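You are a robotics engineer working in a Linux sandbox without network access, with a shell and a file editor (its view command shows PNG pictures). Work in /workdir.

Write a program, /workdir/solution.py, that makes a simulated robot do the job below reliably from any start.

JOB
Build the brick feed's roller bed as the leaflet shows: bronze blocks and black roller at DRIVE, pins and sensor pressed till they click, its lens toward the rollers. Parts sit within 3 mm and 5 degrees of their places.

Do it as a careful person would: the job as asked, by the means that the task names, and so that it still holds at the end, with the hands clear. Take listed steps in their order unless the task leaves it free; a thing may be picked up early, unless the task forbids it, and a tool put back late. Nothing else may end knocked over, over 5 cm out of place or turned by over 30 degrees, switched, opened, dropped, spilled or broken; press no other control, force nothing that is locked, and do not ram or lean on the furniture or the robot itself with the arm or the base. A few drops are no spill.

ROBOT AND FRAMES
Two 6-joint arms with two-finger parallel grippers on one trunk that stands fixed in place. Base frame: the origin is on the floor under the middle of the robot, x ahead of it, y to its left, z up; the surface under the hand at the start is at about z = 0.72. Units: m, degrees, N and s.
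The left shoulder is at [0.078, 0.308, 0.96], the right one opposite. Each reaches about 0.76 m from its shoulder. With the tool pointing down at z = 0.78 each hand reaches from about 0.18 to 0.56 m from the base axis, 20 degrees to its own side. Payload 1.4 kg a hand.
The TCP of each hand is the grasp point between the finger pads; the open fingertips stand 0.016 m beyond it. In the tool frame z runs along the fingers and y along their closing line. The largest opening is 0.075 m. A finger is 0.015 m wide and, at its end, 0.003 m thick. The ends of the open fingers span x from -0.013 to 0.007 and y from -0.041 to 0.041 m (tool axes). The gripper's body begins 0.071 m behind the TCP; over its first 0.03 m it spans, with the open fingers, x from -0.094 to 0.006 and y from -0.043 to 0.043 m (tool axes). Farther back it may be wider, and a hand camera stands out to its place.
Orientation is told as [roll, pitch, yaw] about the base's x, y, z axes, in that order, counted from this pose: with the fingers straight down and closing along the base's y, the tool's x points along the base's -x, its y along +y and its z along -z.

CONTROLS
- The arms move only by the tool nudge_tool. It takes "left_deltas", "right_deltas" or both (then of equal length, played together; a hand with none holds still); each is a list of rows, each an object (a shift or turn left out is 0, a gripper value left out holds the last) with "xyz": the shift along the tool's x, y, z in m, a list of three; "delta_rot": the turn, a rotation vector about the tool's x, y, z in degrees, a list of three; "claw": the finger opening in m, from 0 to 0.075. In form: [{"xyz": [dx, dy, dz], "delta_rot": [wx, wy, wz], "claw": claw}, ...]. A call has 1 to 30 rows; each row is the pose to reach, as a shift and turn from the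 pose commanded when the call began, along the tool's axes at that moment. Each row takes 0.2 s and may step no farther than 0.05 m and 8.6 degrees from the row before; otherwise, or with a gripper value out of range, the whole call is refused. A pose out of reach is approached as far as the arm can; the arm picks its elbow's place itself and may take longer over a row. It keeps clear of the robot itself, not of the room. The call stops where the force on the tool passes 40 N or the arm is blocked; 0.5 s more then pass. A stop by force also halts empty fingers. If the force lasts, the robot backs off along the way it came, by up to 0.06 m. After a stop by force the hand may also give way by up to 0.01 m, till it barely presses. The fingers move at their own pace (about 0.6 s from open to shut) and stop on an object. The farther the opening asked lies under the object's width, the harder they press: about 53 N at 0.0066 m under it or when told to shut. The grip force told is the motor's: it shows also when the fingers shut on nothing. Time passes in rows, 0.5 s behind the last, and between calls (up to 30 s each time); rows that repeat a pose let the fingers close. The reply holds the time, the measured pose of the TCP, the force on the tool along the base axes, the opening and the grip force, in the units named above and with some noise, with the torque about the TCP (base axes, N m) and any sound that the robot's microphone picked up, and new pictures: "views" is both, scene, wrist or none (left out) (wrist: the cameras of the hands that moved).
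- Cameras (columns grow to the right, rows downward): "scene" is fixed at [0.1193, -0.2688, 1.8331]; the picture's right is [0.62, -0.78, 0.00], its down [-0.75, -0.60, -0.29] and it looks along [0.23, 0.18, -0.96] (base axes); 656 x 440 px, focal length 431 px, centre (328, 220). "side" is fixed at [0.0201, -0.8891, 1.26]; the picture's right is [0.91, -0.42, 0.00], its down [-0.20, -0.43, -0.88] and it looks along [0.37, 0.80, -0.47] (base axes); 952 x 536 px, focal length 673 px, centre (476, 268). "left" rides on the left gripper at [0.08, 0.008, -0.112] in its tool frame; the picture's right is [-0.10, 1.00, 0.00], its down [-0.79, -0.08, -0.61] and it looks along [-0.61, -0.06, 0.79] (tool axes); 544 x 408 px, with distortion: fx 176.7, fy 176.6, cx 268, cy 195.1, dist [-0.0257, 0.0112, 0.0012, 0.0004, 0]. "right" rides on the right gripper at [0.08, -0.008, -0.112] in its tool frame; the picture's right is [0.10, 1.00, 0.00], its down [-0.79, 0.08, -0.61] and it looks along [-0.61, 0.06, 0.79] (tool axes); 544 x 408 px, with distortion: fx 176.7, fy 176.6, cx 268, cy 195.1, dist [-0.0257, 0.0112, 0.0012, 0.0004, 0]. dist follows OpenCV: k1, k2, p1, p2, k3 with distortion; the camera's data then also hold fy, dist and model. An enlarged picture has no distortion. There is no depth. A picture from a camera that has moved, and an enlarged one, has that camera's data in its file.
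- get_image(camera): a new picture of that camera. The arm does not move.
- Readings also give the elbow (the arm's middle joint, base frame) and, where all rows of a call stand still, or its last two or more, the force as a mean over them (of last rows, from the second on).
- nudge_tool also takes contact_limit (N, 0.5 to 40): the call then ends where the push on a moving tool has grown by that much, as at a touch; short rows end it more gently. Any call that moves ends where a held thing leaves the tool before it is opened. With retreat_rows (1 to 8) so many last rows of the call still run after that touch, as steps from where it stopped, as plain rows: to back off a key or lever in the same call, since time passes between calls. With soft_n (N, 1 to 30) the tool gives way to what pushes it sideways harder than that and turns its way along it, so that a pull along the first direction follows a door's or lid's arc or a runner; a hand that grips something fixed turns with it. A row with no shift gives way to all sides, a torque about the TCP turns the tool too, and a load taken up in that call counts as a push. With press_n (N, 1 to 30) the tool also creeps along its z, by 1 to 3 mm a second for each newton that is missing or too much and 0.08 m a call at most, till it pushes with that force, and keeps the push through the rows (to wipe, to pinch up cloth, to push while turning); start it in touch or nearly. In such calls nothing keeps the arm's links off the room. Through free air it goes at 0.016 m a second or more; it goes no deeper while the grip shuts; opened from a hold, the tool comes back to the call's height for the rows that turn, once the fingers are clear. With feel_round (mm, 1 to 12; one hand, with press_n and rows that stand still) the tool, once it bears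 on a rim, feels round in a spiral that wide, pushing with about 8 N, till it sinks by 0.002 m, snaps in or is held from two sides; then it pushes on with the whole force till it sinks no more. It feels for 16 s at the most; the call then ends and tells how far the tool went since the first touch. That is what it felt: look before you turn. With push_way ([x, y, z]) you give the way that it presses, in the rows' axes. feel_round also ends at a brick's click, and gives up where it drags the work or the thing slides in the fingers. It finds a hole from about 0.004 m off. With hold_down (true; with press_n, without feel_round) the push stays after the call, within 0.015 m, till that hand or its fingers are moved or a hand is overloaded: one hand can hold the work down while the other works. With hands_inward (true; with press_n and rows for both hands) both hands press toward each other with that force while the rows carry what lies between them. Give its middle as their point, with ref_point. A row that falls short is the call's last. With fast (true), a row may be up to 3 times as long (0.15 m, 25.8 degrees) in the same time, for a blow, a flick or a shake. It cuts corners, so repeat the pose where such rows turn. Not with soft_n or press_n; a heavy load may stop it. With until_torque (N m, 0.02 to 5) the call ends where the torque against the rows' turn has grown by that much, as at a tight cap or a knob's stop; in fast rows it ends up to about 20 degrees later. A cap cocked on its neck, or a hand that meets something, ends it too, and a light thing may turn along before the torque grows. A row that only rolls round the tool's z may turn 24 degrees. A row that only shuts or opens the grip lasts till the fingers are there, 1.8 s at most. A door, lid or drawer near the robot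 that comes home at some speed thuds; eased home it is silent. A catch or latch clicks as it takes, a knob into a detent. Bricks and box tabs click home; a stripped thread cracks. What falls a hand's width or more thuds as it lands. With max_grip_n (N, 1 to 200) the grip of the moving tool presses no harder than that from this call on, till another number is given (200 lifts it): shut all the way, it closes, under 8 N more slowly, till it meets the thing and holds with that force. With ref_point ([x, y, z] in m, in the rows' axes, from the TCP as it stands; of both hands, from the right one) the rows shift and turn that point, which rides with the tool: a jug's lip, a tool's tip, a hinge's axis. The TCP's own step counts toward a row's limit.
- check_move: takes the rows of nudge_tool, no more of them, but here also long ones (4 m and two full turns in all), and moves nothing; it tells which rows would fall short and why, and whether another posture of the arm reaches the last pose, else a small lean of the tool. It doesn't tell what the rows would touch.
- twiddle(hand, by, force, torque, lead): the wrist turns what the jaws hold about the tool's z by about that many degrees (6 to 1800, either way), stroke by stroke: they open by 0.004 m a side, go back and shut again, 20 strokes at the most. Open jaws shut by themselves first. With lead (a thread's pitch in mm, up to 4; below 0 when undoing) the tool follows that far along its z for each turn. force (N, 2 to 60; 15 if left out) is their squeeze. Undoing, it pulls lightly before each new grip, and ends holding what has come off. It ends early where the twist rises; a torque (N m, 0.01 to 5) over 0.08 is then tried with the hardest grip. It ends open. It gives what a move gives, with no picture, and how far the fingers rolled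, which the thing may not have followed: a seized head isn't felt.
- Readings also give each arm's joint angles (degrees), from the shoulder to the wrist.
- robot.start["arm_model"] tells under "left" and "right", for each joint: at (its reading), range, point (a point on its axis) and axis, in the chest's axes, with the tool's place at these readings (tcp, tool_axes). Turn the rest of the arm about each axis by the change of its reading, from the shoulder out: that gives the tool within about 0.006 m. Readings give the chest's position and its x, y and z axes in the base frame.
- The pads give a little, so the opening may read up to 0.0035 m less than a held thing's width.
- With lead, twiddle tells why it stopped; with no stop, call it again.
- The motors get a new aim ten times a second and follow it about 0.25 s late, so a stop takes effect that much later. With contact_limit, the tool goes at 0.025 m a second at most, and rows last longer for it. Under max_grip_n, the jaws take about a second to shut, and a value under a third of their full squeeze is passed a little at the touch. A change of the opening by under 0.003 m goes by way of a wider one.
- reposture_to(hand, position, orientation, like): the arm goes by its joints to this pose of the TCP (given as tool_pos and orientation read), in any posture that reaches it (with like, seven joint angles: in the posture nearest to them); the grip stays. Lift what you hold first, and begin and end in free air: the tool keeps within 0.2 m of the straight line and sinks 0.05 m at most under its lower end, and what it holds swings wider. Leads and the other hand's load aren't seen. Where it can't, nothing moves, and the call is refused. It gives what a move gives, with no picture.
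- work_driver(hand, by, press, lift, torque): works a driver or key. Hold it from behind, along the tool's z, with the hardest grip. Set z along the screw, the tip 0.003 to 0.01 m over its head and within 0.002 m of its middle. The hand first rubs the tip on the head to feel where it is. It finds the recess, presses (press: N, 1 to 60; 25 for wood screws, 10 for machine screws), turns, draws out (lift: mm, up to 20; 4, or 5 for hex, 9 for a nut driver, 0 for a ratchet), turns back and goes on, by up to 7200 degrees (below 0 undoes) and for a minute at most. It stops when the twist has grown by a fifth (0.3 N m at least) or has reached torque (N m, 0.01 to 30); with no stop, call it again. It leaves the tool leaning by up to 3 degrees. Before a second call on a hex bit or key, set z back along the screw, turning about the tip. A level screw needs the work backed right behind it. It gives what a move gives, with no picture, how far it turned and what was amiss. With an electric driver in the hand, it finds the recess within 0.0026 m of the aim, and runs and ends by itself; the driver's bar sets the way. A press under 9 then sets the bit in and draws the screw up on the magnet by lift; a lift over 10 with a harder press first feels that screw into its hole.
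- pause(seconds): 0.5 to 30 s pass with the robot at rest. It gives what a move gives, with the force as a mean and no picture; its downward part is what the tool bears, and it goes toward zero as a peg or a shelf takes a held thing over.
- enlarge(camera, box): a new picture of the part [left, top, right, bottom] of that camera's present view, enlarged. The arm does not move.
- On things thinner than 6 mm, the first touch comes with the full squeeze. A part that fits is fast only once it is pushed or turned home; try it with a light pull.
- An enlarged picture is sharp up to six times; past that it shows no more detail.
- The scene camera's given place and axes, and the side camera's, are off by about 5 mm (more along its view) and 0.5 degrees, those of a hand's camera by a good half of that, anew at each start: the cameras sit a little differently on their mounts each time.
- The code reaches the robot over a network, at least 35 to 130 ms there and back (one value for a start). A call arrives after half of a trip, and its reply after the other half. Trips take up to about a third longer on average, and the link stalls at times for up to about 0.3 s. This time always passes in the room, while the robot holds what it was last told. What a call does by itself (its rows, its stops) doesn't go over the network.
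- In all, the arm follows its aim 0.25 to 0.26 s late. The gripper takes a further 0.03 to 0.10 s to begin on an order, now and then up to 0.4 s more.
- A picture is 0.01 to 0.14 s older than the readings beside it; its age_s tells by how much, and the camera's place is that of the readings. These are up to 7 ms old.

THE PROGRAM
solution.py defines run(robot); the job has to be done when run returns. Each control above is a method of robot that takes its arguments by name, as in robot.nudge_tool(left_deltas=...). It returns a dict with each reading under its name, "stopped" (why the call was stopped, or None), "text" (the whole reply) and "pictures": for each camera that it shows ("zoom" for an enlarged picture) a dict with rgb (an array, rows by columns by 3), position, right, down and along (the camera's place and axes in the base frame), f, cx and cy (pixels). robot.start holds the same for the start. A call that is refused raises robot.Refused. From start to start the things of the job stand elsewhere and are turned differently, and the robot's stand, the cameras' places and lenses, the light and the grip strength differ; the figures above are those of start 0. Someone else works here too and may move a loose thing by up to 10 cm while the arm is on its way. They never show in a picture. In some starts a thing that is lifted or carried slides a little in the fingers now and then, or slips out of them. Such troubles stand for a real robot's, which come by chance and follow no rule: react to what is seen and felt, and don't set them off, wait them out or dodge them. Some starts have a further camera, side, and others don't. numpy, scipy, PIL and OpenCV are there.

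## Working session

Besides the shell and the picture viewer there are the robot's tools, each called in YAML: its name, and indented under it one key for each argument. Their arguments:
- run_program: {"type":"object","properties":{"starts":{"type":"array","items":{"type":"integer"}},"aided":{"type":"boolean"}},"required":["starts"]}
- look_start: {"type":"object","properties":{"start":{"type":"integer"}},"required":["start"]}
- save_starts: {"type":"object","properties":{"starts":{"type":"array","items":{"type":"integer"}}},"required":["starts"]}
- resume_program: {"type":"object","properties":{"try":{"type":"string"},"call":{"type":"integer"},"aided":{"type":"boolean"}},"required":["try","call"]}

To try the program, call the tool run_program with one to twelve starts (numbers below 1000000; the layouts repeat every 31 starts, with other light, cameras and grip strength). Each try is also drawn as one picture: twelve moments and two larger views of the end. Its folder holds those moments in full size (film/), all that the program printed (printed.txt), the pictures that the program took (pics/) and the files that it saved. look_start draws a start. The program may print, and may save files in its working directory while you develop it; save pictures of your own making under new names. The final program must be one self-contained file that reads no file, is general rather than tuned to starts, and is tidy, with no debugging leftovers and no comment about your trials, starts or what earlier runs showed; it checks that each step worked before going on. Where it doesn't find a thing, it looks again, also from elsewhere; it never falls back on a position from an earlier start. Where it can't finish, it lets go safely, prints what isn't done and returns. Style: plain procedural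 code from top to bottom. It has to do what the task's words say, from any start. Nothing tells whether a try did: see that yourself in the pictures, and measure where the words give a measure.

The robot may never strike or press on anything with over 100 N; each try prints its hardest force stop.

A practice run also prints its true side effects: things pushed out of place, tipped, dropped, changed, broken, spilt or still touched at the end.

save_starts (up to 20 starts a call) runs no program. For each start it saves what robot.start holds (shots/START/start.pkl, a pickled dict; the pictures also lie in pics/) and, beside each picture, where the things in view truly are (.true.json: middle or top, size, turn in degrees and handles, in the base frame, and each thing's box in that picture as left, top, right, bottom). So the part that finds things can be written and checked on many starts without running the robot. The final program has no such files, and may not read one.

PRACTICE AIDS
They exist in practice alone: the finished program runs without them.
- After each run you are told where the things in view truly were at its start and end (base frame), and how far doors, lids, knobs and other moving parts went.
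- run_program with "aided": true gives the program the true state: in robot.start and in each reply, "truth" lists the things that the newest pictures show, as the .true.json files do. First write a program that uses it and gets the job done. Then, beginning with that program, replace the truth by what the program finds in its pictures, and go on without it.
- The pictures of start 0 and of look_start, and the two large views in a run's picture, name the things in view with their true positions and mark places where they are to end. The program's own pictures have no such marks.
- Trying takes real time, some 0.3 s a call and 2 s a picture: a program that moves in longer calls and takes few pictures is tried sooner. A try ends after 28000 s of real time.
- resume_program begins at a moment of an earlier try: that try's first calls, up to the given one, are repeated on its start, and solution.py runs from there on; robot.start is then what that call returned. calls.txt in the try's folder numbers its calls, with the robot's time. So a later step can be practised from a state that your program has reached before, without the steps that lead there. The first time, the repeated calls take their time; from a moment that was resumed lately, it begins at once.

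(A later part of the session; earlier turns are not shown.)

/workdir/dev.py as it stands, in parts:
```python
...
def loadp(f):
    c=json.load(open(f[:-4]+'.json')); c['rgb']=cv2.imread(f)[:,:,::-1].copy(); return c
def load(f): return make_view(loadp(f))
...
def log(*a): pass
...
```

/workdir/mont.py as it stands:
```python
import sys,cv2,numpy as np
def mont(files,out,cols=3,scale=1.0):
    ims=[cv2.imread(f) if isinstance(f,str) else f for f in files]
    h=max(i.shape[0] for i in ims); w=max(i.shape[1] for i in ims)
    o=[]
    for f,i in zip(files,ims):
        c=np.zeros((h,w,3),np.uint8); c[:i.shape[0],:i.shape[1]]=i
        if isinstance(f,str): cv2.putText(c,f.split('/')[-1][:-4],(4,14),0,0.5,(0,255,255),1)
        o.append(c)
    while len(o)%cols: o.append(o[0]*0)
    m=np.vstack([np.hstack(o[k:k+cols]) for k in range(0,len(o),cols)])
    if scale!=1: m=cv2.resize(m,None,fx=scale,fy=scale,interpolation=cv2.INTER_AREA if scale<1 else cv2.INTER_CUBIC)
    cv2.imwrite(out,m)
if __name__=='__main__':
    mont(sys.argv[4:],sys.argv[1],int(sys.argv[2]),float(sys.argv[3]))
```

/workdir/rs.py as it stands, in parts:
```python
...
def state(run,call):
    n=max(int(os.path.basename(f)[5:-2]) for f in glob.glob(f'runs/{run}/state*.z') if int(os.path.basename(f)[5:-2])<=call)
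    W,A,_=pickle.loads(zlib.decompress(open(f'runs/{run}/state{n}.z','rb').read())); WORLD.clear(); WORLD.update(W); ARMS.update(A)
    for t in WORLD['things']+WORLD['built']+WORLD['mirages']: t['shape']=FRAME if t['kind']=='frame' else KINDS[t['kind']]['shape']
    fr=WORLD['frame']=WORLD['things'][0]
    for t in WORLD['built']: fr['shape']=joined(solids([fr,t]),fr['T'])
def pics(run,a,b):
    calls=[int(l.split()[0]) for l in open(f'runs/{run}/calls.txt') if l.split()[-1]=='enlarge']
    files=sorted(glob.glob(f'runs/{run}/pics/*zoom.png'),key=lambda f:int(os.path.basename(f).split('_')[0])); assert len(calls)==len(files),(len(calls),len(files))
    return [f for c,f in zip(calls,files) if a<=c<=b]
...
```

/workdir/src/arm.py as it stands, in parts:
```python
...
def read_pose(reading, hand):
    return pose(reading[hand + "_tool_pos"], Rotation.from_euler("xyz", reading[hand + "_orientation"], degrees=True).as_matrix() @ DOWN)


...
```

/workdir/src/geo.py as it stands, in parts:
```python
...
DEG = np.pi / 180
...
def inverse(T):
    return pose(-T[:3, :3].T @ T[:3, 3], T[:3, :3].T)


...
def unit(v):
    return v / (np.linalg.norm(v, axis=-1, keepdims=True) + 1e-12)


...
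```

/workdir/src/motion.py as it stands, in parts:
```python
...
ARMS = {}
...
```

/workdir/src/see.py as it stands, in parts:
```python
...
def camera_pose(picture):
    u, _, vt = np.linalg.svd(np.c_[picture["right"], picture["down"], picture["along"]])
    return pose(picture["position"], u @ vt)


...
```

```bash
cd /workdir && for s in 3 6; do n=$(grep -m1 "nylon block does not" runs/017_start$s/log.txt | cut -d' ' -f1); grep -v "  see" runs/017_start$s/log.txt | awk -v n=$n '$1>=n-85 && $1<=n' | grep -E "TAKE|in hand|PUT|hover|push|in at" | cut -c1-120 | tail -62 | head -34; echo; done
```

```text
158 in hand [-0.7 -0.9 -1.1  3.5  0.6 -4.2]
158 PUT left 0.73 [70.  30.  61.8 -4.7 -4.7 89.9] q [ 22.6  76.3  35.7  37.   46.8 -52.4]
163 in hand [-0.  -0.2 -0.1  0.1 -0.  -1.1]
166 hover [0. 0. 0.] [-2.8  0.6 30.8] F [-0.4  0.5  1.1] turn [-0.1 -0.1  0.2]
167 push 22.70 [0. 0. 0.] -> [-1.5  0.3 24.7] F [-0.7 -0.6  2.3]
168 push 24.20 [ 0.7 -0.  -0.3] -> [ 2.8  1.6 23.9] F [-2.9  0.8  0.9]
169 push 19.40 [ 0.4 -0.  -1. ] -> [ 2.   0.6 24.5] F [-1.8  0.7 -0.1]
170 push 24.20 [ 1.2 -0.  -0.3] -> [ 5.2  1.7 24.6] F [-2.4  0.2  1.1]
171 push 19.40 [ 0.4 -0.  -2. ] -> [ 3.1 -0.2 23.7] F [-0.5  0.5  3.8]
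175 hover [0.  2.3 0. ] [-2.6  3.  29.6] F [-2.4  1.8  0.4] turn [0.1 0.1 0.1]
176 push 22.70 [0. 0. 0.] -> [-2.1  2.2 24.7] F [0.6 0.4 2. ]
177 push 24.20 [ 0.7 -0.  -0.3] -> [ 2.5  4.2 23.9] F [-0.2  0.1  0.2]
178 push 19.40 [ 0.4 -0.  -1. ] -> [ 0.6  2.2 23.2] F [-1.2  0.6  4.8]
179 push 24.20 [ 1.2 -0.  -0.3] -> [ 4.9  3.4 25. ] F [0.3 0.  0.2]
180 push 19.40 [ 0.4 -0.  -2. ] -> [ 1.3  2.5 23.2] F [-1.3  0.5  4.3]
181 hover [-0.  -2.3  0. ] [-2.6 -2.5 33.1] F [ 4.9 -0.6 -1.1] turn [-0.2 -0.1  0.1]
182 push 22.70 [0. 0. 0.] -> [-2.9 -2.1 23.9] F [-1.6  0.8  0.9]
183 push 24.20 [ 0.7 -0.  -0.3] -> [ 5.7 -2.4 27.1] F [3.  0.  2.4]
184 push 19.40 [ 0.4 -0.  -1. ] -> [ 3.2 -2.2 24.1] F [-1.2  0.6  2. ]
185 push 24.20 [ 1.2 -0.  -0.3] -> [ 7.8  0.9 25.7] F [ 0.1 -0.5 -1.6]
186 push 19.40 [ 0.4 -0.  -2. ] -> [ 4.6 -0.2 23.9] F [-0.8 -0.1  4.3]
186 PUT left 0.95 [70.  30.  61.8 -4.7 -4.7 89.9] q [ 22.9  77.   34.5  36.8  47.1 -50.9]
189 in hand [-0.  -0.3  0.1  0.  -0.  -0.3]
191 hover [0. 0. 0.] [-2.7 -0.  32. ] F [-0.7  0.   1. ] turn [-0.1  0.1 -0. ]
192 push 22.70 [0. 0. 0.] -> [-2.7 -0.1 25.3] F [-0.2  0.5  0.7]
193 push 24.20 [ 0.7 -0.  -0.3] -> [ 1.7  0.2 24.5] F [-1.8  1.3 -0.2]
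194 push 19.40 [ 0.4 -0.  -1. ] -> [ 0.7 -0.8 23.6] F [-2.4  1.   2.9]
195 push 24.20 [ 1.2 -0.  -0.3] -> [ 2.7 -0.  24. ] F [-2.6  2.1  0. ]
196 push 19.40 [ 0.4 -0.  -2. ] -> [ 2.5 -0.5 24. ] F [-0.9  0.7  3.2]
198 hover [0.  3.1 0. ] [-4.   3.  32.6] F [ 1.3 -0.2 -1.1] turn [0.1 0.3 0.1]
199 push 22.70 [0. 0. 0.] -> [-2.3  2.3 24.7] F [-2.6  0.4  0.5]
200 push 24.20 [ 0.7 -0.  -0.3] -> [ 1.8  2.9 23.9] F [-3.9  0.5  1.4]
201 push 19.40 [ 0.4 -0.  -1. ] -> [ 0.9  2.4 23.6] F [-1.7  0.8  3.2]
202 push 24.20 [ 1.2 -0.  -0.3] -> [ 4.1  3.9 25.2] F [-2.5 -0.1  0.6]

145 hover [0. 0. 0.] [-2.7 -0.  31.1] F [ 1.1 -1.2 -0.8] turn [ 0.2 -0.1  0. ]
146 push 22.70 [0. 0. 0.] -> [-1.9  0.1 24.5] F [-2.   1.4  1.5]
147 push 24.20 [ 0.7  0.  -0.3] -> [ 1.5  1.9 23.7] F [-1.9  0.1  0.6]
148 push 19.40 [ 0.4  0.  -1. ] -> [ 0.7  1.2 22.8] F [-1.9  0.8  3.6]
149 push 24.20 [ 1.2  0.  -0.3] -> [ 1.9  1.4 24.1] F [-2.9  0.7 -0.8]
150 push 19.40 [ 0.4  0.  -2. ] -> [ 0.6  1.4 22.3] F [-1.9  1.5  5. ]
151 hover [-0.   2.3  0. ] [-3.   1.5 28.6] F [ 0.9 -1.1 -1. ] turn [ 0.1 -0.  -0.2]
152 push 22.70 [0. 0. 0.] -> [-2.1  1.1 26.9] F [ 0.  -0.2  0.7]
153 push 22.70 [-0.  -0.  -0.7] -> [-2.8  1.5 24.5] F [-0.8  1.6  1.5]
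154 push 24.20 [ 0.7  0.  -1. ] -> [ 1.6  3.  23.9] F [-3.3  0.8  0.6]
155 push 19.40 [ 0.4  0.  -1.4] -> [ 1.   2.3 22.8] F [-1.6  0.9  2.6]
156 push 24.20 [ 1.2  0.  -1. ] -> [ 1.4  2.4 24. ] F [-3.2  0.1  0.6]
157 push 19.40 [ 0.4  0.  -2.4] -> [ 0.8  2.3 22.3] F [0.4 0.6 3.5]
158 hover [ 0.  -2.3  0. ] [-2.2 -2.6 30.1] F [ 0.3 -0.2 -1. ] turn [-0.2 -0.   0.1]
159 push 22.70 [0. 0. 0.] -> [-2.2 -3.  26.6] F [-1.5  0.1  0.3]
160 push 22.70 [-0.  -0.  -0.7] -> [-2.3 -1.5 24.4] F [ 0.3 -0.1  1.8]
161 push 24.20 [ 0.7  0.  -1. ] -> [ 1.   1.  23.4] F [-2.6  1.9  1.6]
162 push 19.40 [ 0.4  0.  -1.4] -> [-0.2 -0.6 22.9] F [-0.6  0.   2.6]
163 push 24.20 [ 1.2  0.  -1. ] -> [ 1.3  0.5 23.2] F [-3.4  0.9  1.7]
164 push 19.40 [ 0.4  0.  -2.4] -> [-0.3 -0.7 22.2] F [-1.2  1.1  4.6]
164 PUT left 0.52 [-70.  -30.   61.8  -4.7  -4.7  89.9] q [ 33.6  56.   75.5  10.   53.7 -43.3]
167 in hand [ 0.2  0.5 -0.3  3.5 -0.  -0.1]
169 hover [0. 0. 0.] [-3.7  0.4 29.7] F [-0.5  0.   0.6] turn [ 0.2 -0.2 -0.2]
170 push 22.70 [0. 0. 0.] -> [-2.6 -0.8 26.2] F [-0.4  0.5  0.4]
171 push 22.70 [-0.  -0.  -0.7] -> [-3.5 -0.7 23.2] F [-2.1  0.   1.2]
172 push 24.20 [ 0.7  0.  -1. ] -> [ 1.4  0.7 23.2] F [-0.2 -0.3  1. ]
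173 push 19.40 [ 0.4  0.  -1.4] -> [ 0.9  0.1 22.7] F [ 0.4 -0.7  2.7]
174 push 24.20 [ 1.2  0.  -1. ] -> [ 1.8  0.9 23.2] F [-2.1  0.5 -0.4]
175 push 19.40 [ 0.4  0.  -2.4] -> [ 0.4 -0.1 22.1] F [-0.8  1.2  4.2]
180 hover [-0.   3.1  0. ] [-3.5  3.6 29.9] F [ 0.9 -0.6 -0.4] turn [0.1 0.1 0.1]
181 push 22.70 [0. 0. 0.] -> [-3.2  2.8 25. ] F [ 0.1 -0.1  1.7]
182 push 24.20 [ 0.7  0.  -0.3] -> [ 2.2  3.8 24.4] F [-3.2  0.4  0.2]
183 push 19.40 [ 0.4  0.  -1. ] -> [ 1.9  3.5 23.7] F [-2.5  1.9  3.1]
184 push 24.20 [ 1.2  0.  -0.3] -> [ 3.1  3.7 25. ] F [-1.1 -1.2  0.5]
```

```bash
cd /workdir && grep "  see" runs/017_start3/log.txt | awk '$1>=150 && $1<=240' | cut -c1-100;  grep "  see" runs/017_start6/log.txt | awk '$1>=128 && $1<=200' | cut -c1-100; python mont.py x.png 3 1 runs/017_start3/o016[23]_* runs/017_start3/o0189_* runs/017_start6/o014[12]_* runs/017_start6/o0167_*
```

```text
151   see block 0.93 [-0.9  1.6 -1.1 -0.9  1.1 -0.9]
153   see block 0.92 [-0.1  1.7 -0.7  0.   0.2  0.2]
158   see block 0.94 [-0.6 -1.  -1.   3.5  0.6 -4.2]
160   see frame 0.83 [ 5.1 -1.8 -0.7 -0.3 -0.4 -0.2]
162   see frame 0.87 [ 0.2 -1.6 -0.7 -0.1 -0.  -0.2]
163   see block 0.95 [-0.  -0.2 -0.1  0.1 -0.  -1.1]
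188   see frame 0.88 [ 2.1  0.2 -0.8 -0.2 -0.4 -0.1]
189   see block 0.95 [-0.  -0.3  0.1  0.  -0.  -0.3]
214   see frame 0.86 [ 2.6  0.9 -1.  -0.1 -0.4  0.1]
215   see block 0.96 [ 0.1  0.  -0.  -0.  -0.1 -0.2]
128   see block 0.98 [ 0.1 -0.2 -1.2 -0.3 -0.  -0.3]
128   see block 0.99 [-1.7 -1.6 -9.7 -0.7  1.7  0.1]
130   see block 0.86 [-0.9  1.8 -0.7 -0.3  0.3  0. ]
132   see block 0.90 [-0.1  0.9 -0.9 -0.   0.1 -0.1]
138   see block 0.91 [-0.3 -0.4 -0.7  1.7  3.5 -1.9]
140   see frame 0.88 [ 0.4 -1.5 -0.1 -0.  -0.2 -0.2]
142   see frame 0.82 [-0.5 -0.8  0.2 -0.  -0.  -0.1]
143   see block 0.96 [-0.9 -0.7 -0.  -3.3  0.  -1.5]
166   see frame 0.92 [ 1.1 -0.5  1.  -0.1 -0.1 -0. ]
167   see block 0.98 [ 0.2  0.5 -0.4  3.5 -0.  -0.1]
194   see frame 0.86 [ 0.9 -0.4  0.8 -0.1 -0.1 -0. ]
195   see block 0.96 [-0.1 -0.3  0.3 -0.   0.1 -0.1]
```

View /workdir/x.png

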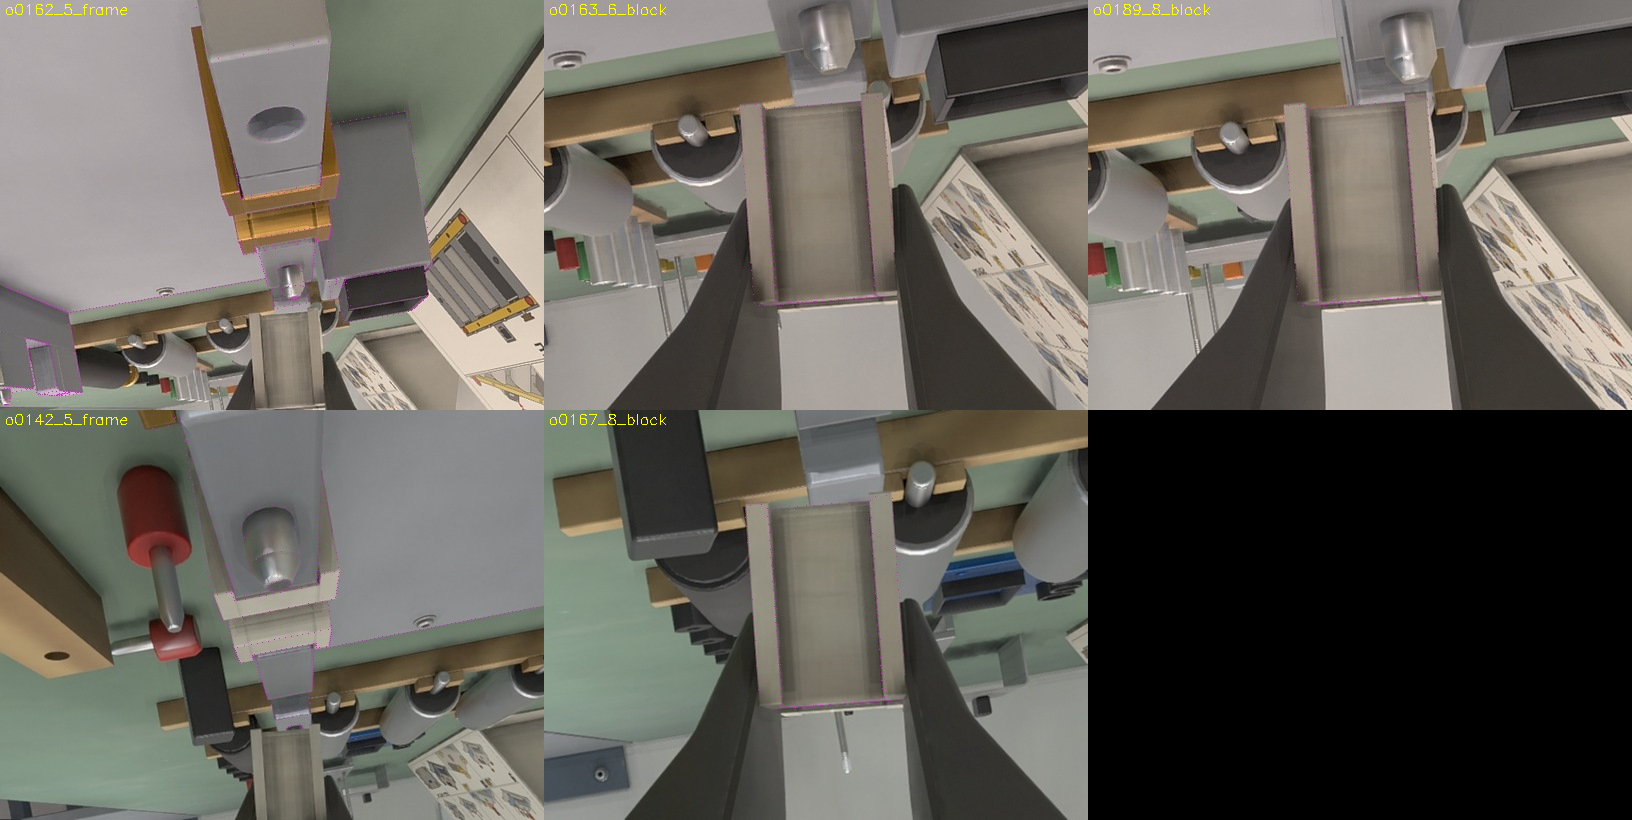

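```bash
cd /workdir && export OMP_NUM_THREADS=1 && cat > x.py <<'EOF'
exec(open('rs.py').read())
for run in sorted(glob.glob('runs/017_*')):
    run=run[5:]; state(run,10**6)
    RAW,SEEN,F=pickle.load(open(f'runs/{run}/raw.pkl','rb'))
    L=[l.split() for l in open(f'runs/{run}/log.txt')]
    hand=None; row=''; print(run)
    for l in L:
        if len(l)>2 and l[1]=='TAKE': 
            if row: print(row)
            hand=l[2]; row=''; pk=0
        if len(l)>2 and l[1]=='hover': pk+=1; row+='.' if row else ''
        if len(l)>2 and l[1:3]==['in','hand']:
            c=int(l[0]); rec=[r for r in SEEN if r[0]==c and r[1]==(sys.argv[1] if len(sys.argv)>1 else 'block')]
            if not rec: continue
            r=max(rec,key=lambda r:r[6][2]); f=pics(run,c,c)[0]; q=[x for x in RAW if x[0]<c and hand+'_tool_pos' in x[3]][-1][3]
            rel=inverse(read_pose(q,hand)@ARMS[hand]['told mount'])@camera_pose(loadp(f))
            g=ARMS[hand]['mount']@rel@inverse(r[2]['T'])@r[6][0]
            k=np.argmax(np.abs(g[1,:3])); a=g[:3,k]*np.sign(g[1,k]); ray=unit(g[:3,3]-ARMS[hand]['mount'][:3,3])
            if not row: row='%4d %s ax%d ray%s '%(c,hand[0],k,np.round(np.abs(ray@g[:3,:3]),2))
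            row+=' (%.1f %.1f)'%(a[0]/DEG,a[2]/DEG)
    if row: print(row)
EOF
python x.py
```

```text
017_start14
  35 l ax1 ray[0.54 0.04 0.84]  (0.2 0.0) (0.1 0.0). (0.2 0.1)
  64 l ax1 ray[0.14 0.02 0.99]  (0.3 1.0) (0.3 0.5). (-0.7 2.1)
  91 l ax1 ray[0.7  0.04 0.72]  (0.1 -0.1) (0.2 -0.2). (0.0 -0.2)
 119 l ax1 ray[0.83 0.04 0.55]  (-0.4 -0.1) (0.1 0.2). (-0.1 0.1)
 144 l ax1 ray[0.92 0.03 0.39]  (-0.2 0.2) (0.1 0.1). (0.1 0.0)
 170 l ax0 ray[0.03 0.95 0.32]  (-0.4 0.4) (-0.5 0.3). (-0.6 0.4)
 200 l ax0 ray[0.03 0.97 0.24]  (-0.4 0.1) (-0.7 0.2). (-0.5 0.3)
 225 l ax0 ray[0.04 1.   0.09]  (-0.1 0.3) (0.1 0.3)
 253 r ax0 ray[0.06 0.87 0.48]  (-0.1 -0.2) (-0.1 -0.4). (-0.2 -0.4)
017_start17
  34 r ax1 ray[0.67 0.06 0.74]  (0.4 -0.1) (0.5 -0.1). (0.5 -0.1)
  62 r ax0 ray[0.07 0.97 0.21]  (-0.2 -0.1) (-0.0 -0.2). (-0.1 -0.0)
  97 l ax1 ray[0.88 0.06 0.47]  (-0.0 -0.0) (0.3 0.2). (-0.6 0.7)
 122 l ax1 ray[0.95 0.06 0.32]  (0.1 -0.2) (0.3 -0.0). (0.3 0.0)
 150 l ax1 ray[0.99 0.06 0.12]  (-0.3 -0.3) (-0.1 -0.0). (0.1 -0.3)
 175 l ax0 ray[0.05 0.97 0.23]  (-0.7 0.1) (-0.6 0.1). (-0.6 -0.1)
 203 r ax0 ray[0.07 0.97 0.23]  (-0.1 0.2) (0.0 0.2). (-0.1 0.3)
 232 l ax0 ray[0.06 0.99 0.14]  (-0.2 -0.3) (0.0 -0.4)
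 253 r ax0 ray[0.07 0.85 0.53]  (0.1 0.4) (0.3 0.4). (0.2 0.5)
017_start19
  38 l ax1 ray[0.53 0.05 0.85]  (-0.0 0.3) (-0.1 0.2). (0.0 0.3)
  66 l ax1 ray[0.05 0.05 1.  ]  (0.3 -0.1) (0.2 -0.1). (0.1 0.2)
  94 l ax1 ray[0.61 0.05 0.79]  (-0.1 0.2) (0.0 0.2). (-0.0 0.2)
 121 l ax1 ray[0.78 0.06 0.62]  (0.6 -0.3) (0.3 -0.1). (0.1 0.2)
 146 l ax1 ray[0.87 0.05 0.49]  (-0.1 0.0) (-0.1 0.0). (0.0 -0.1)
 175 l ax0 ray[0.06 0.91 0.41]  (-0.4 -0.4) (-0.3 -0.4). (-0.4 -0.5)
 203 l ax0 ray[0.06 0.97 0.23]  (-0.1 -0.0) (-0.1 0.2). (0.1 -0.2)
 234 l ax0 ray[0.06 0.97 0.24]  (0.2 0.4) (-0.1 0.4). (0.3 0.1)
017_start2
  42 l ax1 ray[0.8  0.07 0.6 ]  (-0.4 0.1) (-0.2 -0.2). (-0.4 0.2)
  67 l ax0 ray[0.07 0.91 0.41]  (-0.0 0.3) (-0.1 0.3). (-0.3 0.3)
  92 l ax1 ray[0.89 0.07 0.45]  (-0.4 -0.3) (-0.2 -0.3). (-0.3 -0.2)
 118 l ax1 ray[0.97 0.06 0.21]  (-0.3 0.5) (0.1 0.3). (-1.0 1.4)
 149 l ax1 ray[0.97 0.07 0.22]  (-0.2 -0.2) (0.0 -0.0). (-0.2 -0.1)
 175 l ax0 ray[0.06 0.97 0.22]  (-0.4 0.5) (-0.4 0.6). (-0.5 0.5)
 201 l ax0 ray[0.07 0.89 0.45]  (-0.0 0.2) (0.0 0.1)
 227 r ax0 ray[0.04 0.92 0.38]  (0.5 -0.3) (0.6 -0.3). (0.6 -0.2)
 254 l ax0 ray[0.07 0.92 0.38]  (-0.3 0.3) (-0.2 0.2)
 275 r ax0 ray[0.06 0.93 0.37]  (-0.8 0.7) (-0.8 0.5). (-0.8 0.6)
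017_start3
  40 l ax1 ray[0.52 0.07 0.85]  (-0.6 0.8) (-0.6 0.8). (-0.6 0.8)
  76 r ax0 ray[0.06 0.97 0.24]  (-0.1 -0.3) (0.0 -0.2). (-0.0 -0.2)
 106 l ax1 ray[0.84 0.07 0.54]  (-0.5 0.4) (-0.5 0.4). (-0.4 0.4)
 133 l ax1 ray[0.88 0.09 0.46]  (-0.1 -0.2) (-0.1 -0.1). (-0.1 -0.0)
 158 l ax1 ray[1.   0.02 0.09]  (-2.7 3.3) (-3.3 4.1)... (-3.5 4.3)... (-3.7 4.5)... (-3.5 4.3) (-1.8 2.4)
 278 r ax1 ray[0.99 0.04 0.13]  (0.8 -1.1) (0.9 -1.1). (0.9 -1.1)
 305 l ax1 ray[0.99 0.06 0.14]  (-1.3 1.1) (-1.3 1.2). (-2.8 3.4)
 332 l ax0 ray[0.08 0.97 0.23]  (-0.3 -0.1) (-0.0 0.1). (-0.2 -0.0)
 361 l ax0 ray[0.08 0.92 0.39]  (-0.4 -0.0) (-0.4 -0.2)
 384 r ax0 ray[0.07 0.8  0.6 ]  (-0.1 0.1) (0.0 0.0). (-0.0 0.0)
017_start6
  37 l ax1 ray[0.79 0.04 0.61]  (-0.4 0.6) (-0.3 0.3). (-0.2 0.3)
  63 l ax1 ray[0.21 0.05 0.98]  (-0.2 0.1) (-0.2 0.3)
  80 l ax0 ray[0.05 0.97 0.24]  (-0.1 0.5) (0.0 0.3). (-0.1 0.2)
 108 l ax1 ray[0.92 0.06 0.4 ]  (-0.1 -0.3) (-0.1 -0.4). (-0.4 0.1)
 138 l ax1 ray[1.   0.03 0.08]  (-1.3 1.4) (-1.9 2.3)... (-2.2 2.6)... (-2.2 2.8)... (-2.4 3.0) (-1.7 2.3)
 260 r ax1 ray[0.72 0.06 0.69]  (-0.1 0.2) (-0.4 0.1). (0.4 -0.3)
 288 l ax0 ray[0.05 1.   0.08]  (-0.2 -0.0) (-0.2 -0.2). (-0.1 -0.2)
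 319 l ax0 ray[0.06 0.97 0.23]  (-0.2 -0.2) (-0.3 -0.0). (-0.3 -0.1)
 350 l ax1 ray[0.89 0.06 0.45]  (0.3 -0.3) (0.2 -0.1)
 369 r ax0 ray[0.06 0.92 0.4 ]  (-0.1 -0.1) (-0.1 -0.2). (-0.1 -0.1)
 399 l ax0 ray[0.05 1.   0.08]  (-0.2 0.2) (-0.2 0.3)
 419 r ax0 ray[0.05 0.94 0.33]  (0.3 -0.3) (0.3 -0.4). (0.3 -0.4)
```

```bash
cd /workdir && export OMP_NUM_THREADS=1 && python x.py sensor | grep ray; sed -i "s/row+=' (%.1f %.1f)'%(a\[0\]\/DEG,a\[2\]\/DEG)/row+=' (%.1f %.1f)'%(g[1,2]\/DEG,g[1,3]\/MM)/" x.py && python x.py pin | grep ray | head -40; grep -v "  see" runs/017_start2/log.txt | awk '$1>=806 && $1<=818' | cut -c1-170; ls runs/017_start2/o08[01]*; python mont.py x.png 2 1 runs/017_start2/o08[01]*sensor*
```

```text
 641 r ax1 ray[0.99 0.07 0.13]  (-0.1 0.1) (-0.2 -0.1).
 644 r ax1 ray[0.55 0.05 0.83]  (1.0 -0.2) (0.6 -0.3)
 662 r ax1 ray[0.95 0.07 0.31]  (0.2 0.2) (-0.0 0.3).
 906 r ax1 ray[0.95 0.04 0.32]  (0.7 -0.4) (0.6 -0.3).
 779 r ax1 ray[0.53 0.05 0.84]  (0.8 -0.4) (-0.7 0.4)
 796 r ax1 ray[0.97 0.07 0.23]  (0.4 0.5) (0.4 0.6).
 475 r ax1 ray[0.6  0.07 0.79]  (0.7 -0.6) (0.3 -0.7).
 507 l ax1 ray[0.09 0.06 0.99]  (-1.4 0.3) (-3.2 0.4).
 538 l ax2 ray[0.99 0.06 0.15]  (-57.2 -9.7) (-57.2 -9.4)
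 554 l ax1 ray[0.84 0.52 0.16]  (-0.0 0.3) (-0.2 0.0).
 589 r ax1 ray[0.73 0.15 0.67]  (-0.2 -1.2) (-0.2 -1.5)
 607 l ax1 ray[0.84 0.53 0.05]  (0.1 -0.3) (0.1 0.1).
 460 l ax1 ray[0.37 0.06 0.93]  (0.2 -0.3) (-0.1 0.9).
 490 l ax1 ray[0.77 0.05 0.63]  (-0.2 0.3) (-0.2 -0.7)
 507 l ax1 ray[1.   0.06 0.06]  (0.2 -0.3) (0.6 -0.2). (1.1 -0.3)
 550 r ax1 ray[0.6  0.06 0.8 ]  (-0.1 0.1) (-0.2 -0.1)
 570 l ax1 ray[1.   0.07 0.06]  (0.2 0.9) (0.1 -0.3)..
 615 r ax1 ray[0.35 0.06 0.93]  (-0.8 -0.1) (-1.5 0.3).
 462 l ax1 ray[1.   0.05 0.07]  (-0.0 0.4) (0.0 -0.3).
 493 r ax1 ray[0.38 0.06 0.92]  (0.4 -0.4) (0.1 -0.3).
 530 r ax1 ray[0.72 0.06 0.69]  (-0.3 -0.9) (-0.1 -0.6) (0.1 -0.3)
 567 l ax1 ray[0.56 0.05 0.82]  (0.3 -0.3) (0.3 -0.4)
 586 r ax1 ray[1.   0.05 0.03]  (-0.1 -0.2) (-0.3 -0.8)..
 628 r ax1 ray[0.68 0.18 0.71]  (0.1 -1.0) (0.0 -0.5) (0.1 -0.8)
 668 l ax1 ray[0.68 0.32 0.66]  (0.2 0.1) (0.3 0.2) (0.2 0.2)
 706 r ax1 ray[0.73 0.06 0.68]  (0.0 -0.4) (-0.3 -0.6) (-0.0 -0.6)
 742 r ax1 ray[0.72 0.05 0.7 ]  (-0.2 -0.3) (-0.1 -0.5) (0.0 -0.4)
 779 r ax1 ray[0.78 0.07 0.62]  (-0.4 -0.2) (-0.4 -0.6) (-0.2 -0.4)
 816 r ax1 ray[0.78 0.06 0.62]  (-0.1 -0.7) (0.1 -0.9) (0.1 -0.3)
 855 l ax2 ray[0.57 0.82 0.05]  (-55.8 -8.9) (-55.9 -8.6)
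 874 r ax1 ray[0.84 0.54 0.06]  (-0.3 0.0) (0.4 -0.4).
 525 r ax1 ray[0.27 0.1  0.96]  (0.5 -0.2) (0.2 -0.1).
 559 l ax1 ray[0.48 0.04 0.88]  (1.3 -0.0) (1.2 0.6).
 592 l ax1 ray[0.82 0.07 0.56]  (-0.3 -0.1) (0.2 0.1) (0.1 -0.2)
 628 r ax1 ray[0.83 0.05 0.56]  (0.7 0.0) (0.3 -0.4)
 647 l ax1 ray[1.   0.06 0.01]  (0.1 0.4) (0.2 -0.1).
 709 r ax1 ray[0.76 0.2  0.62]  (-0.1 -0.2) (-0.8 -0.0) (-0.7 -0.5)
 746 r ax1 ray[0.78 0.2  0.6 ]  (-0.3 -0.4) (-0.6 -0.4) (-0.6 -0.5)
 783 r ax1 ray[0.63 0.08 0.77]  (1.7 -0.3) (1.8 -0.4).
 621 r ax0 ray[0.35 0.48 0.81]  (0.1 -0.2) (0.0 0.1).
 655 l ax1 ray[0.3  0.08 0.95]  (0.1 0.6) (-1.0 0.1).
 684 r ax1 ray[0.97 0.06 0.24]  (-0.2 0.2) (0.0 0.1). (-0.4 -0.2)
 730 r ax1 ray[0.72 0.06 0.69]  (-0.1 -0.0) (-0.0 0.1)
 748 l ax1 ray[1.   0.08 0.05]  (-0.3 0.0) (-0.0 0.7).
 661 r ax1 ray[1.   0.06 0.01]  (0.8 -0.4) (0.2 -0.2). (-0.0 -0.2)
 709 r ax1 ray[0.47 0.04 0.88]  (0.5 0.0)
806 seat [ 0.1  0.6 -2.6  0.4 -0.8 -0.2]
806 gap 1.49 True
806 gap 1.49 True
806 BUILT pin
806 checkpoint
806 plan sensor 0 inf [ 313.8 -170.8  740.9]
806 plan sensor 1 1.90 [ 313.8 -170.8  740.9]
809 TAKE right 2.28 lean 0.83 cant -0.25 open 38.50 q [ 18.5  24.6 132.2  19.9  89.7  66.1]
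812 grasp miss [ 0.3  0.6  0.7  0.   0.2 -0.1]
813   > nudge_tool r {'max_grip_n': 40} F [0.3 0.3 1.4] w 19.40 g 39.40  stops so far: 3
814   > nudge_tool r {} F [ 0.5 -0.2  0.4] w 0.00 g 21.00 STOP stops so far: 3 | stopped in row 6 (right hand): the held thing left the tool; the commanded pose is now th
814 MISHAP stopped in row 6 (right hand): the held thing left the tool; the commanded pose is now the measured one
816   > nudge_tool r {'contact_limit': 30} F [ 0.2 -0.6 -1.4] w 0.00 g 21.30  stops so far: 3
runs/017_start2/o0805_2_frame.jpg
runs/017_start2/o0806_3_pin.jpg
runs/017_start2/o0806_4_pin.jpg
runs/017_start2/o0809_5_sensor.jpg
runs/017_start2/o0811_6_sensor.jpg
```

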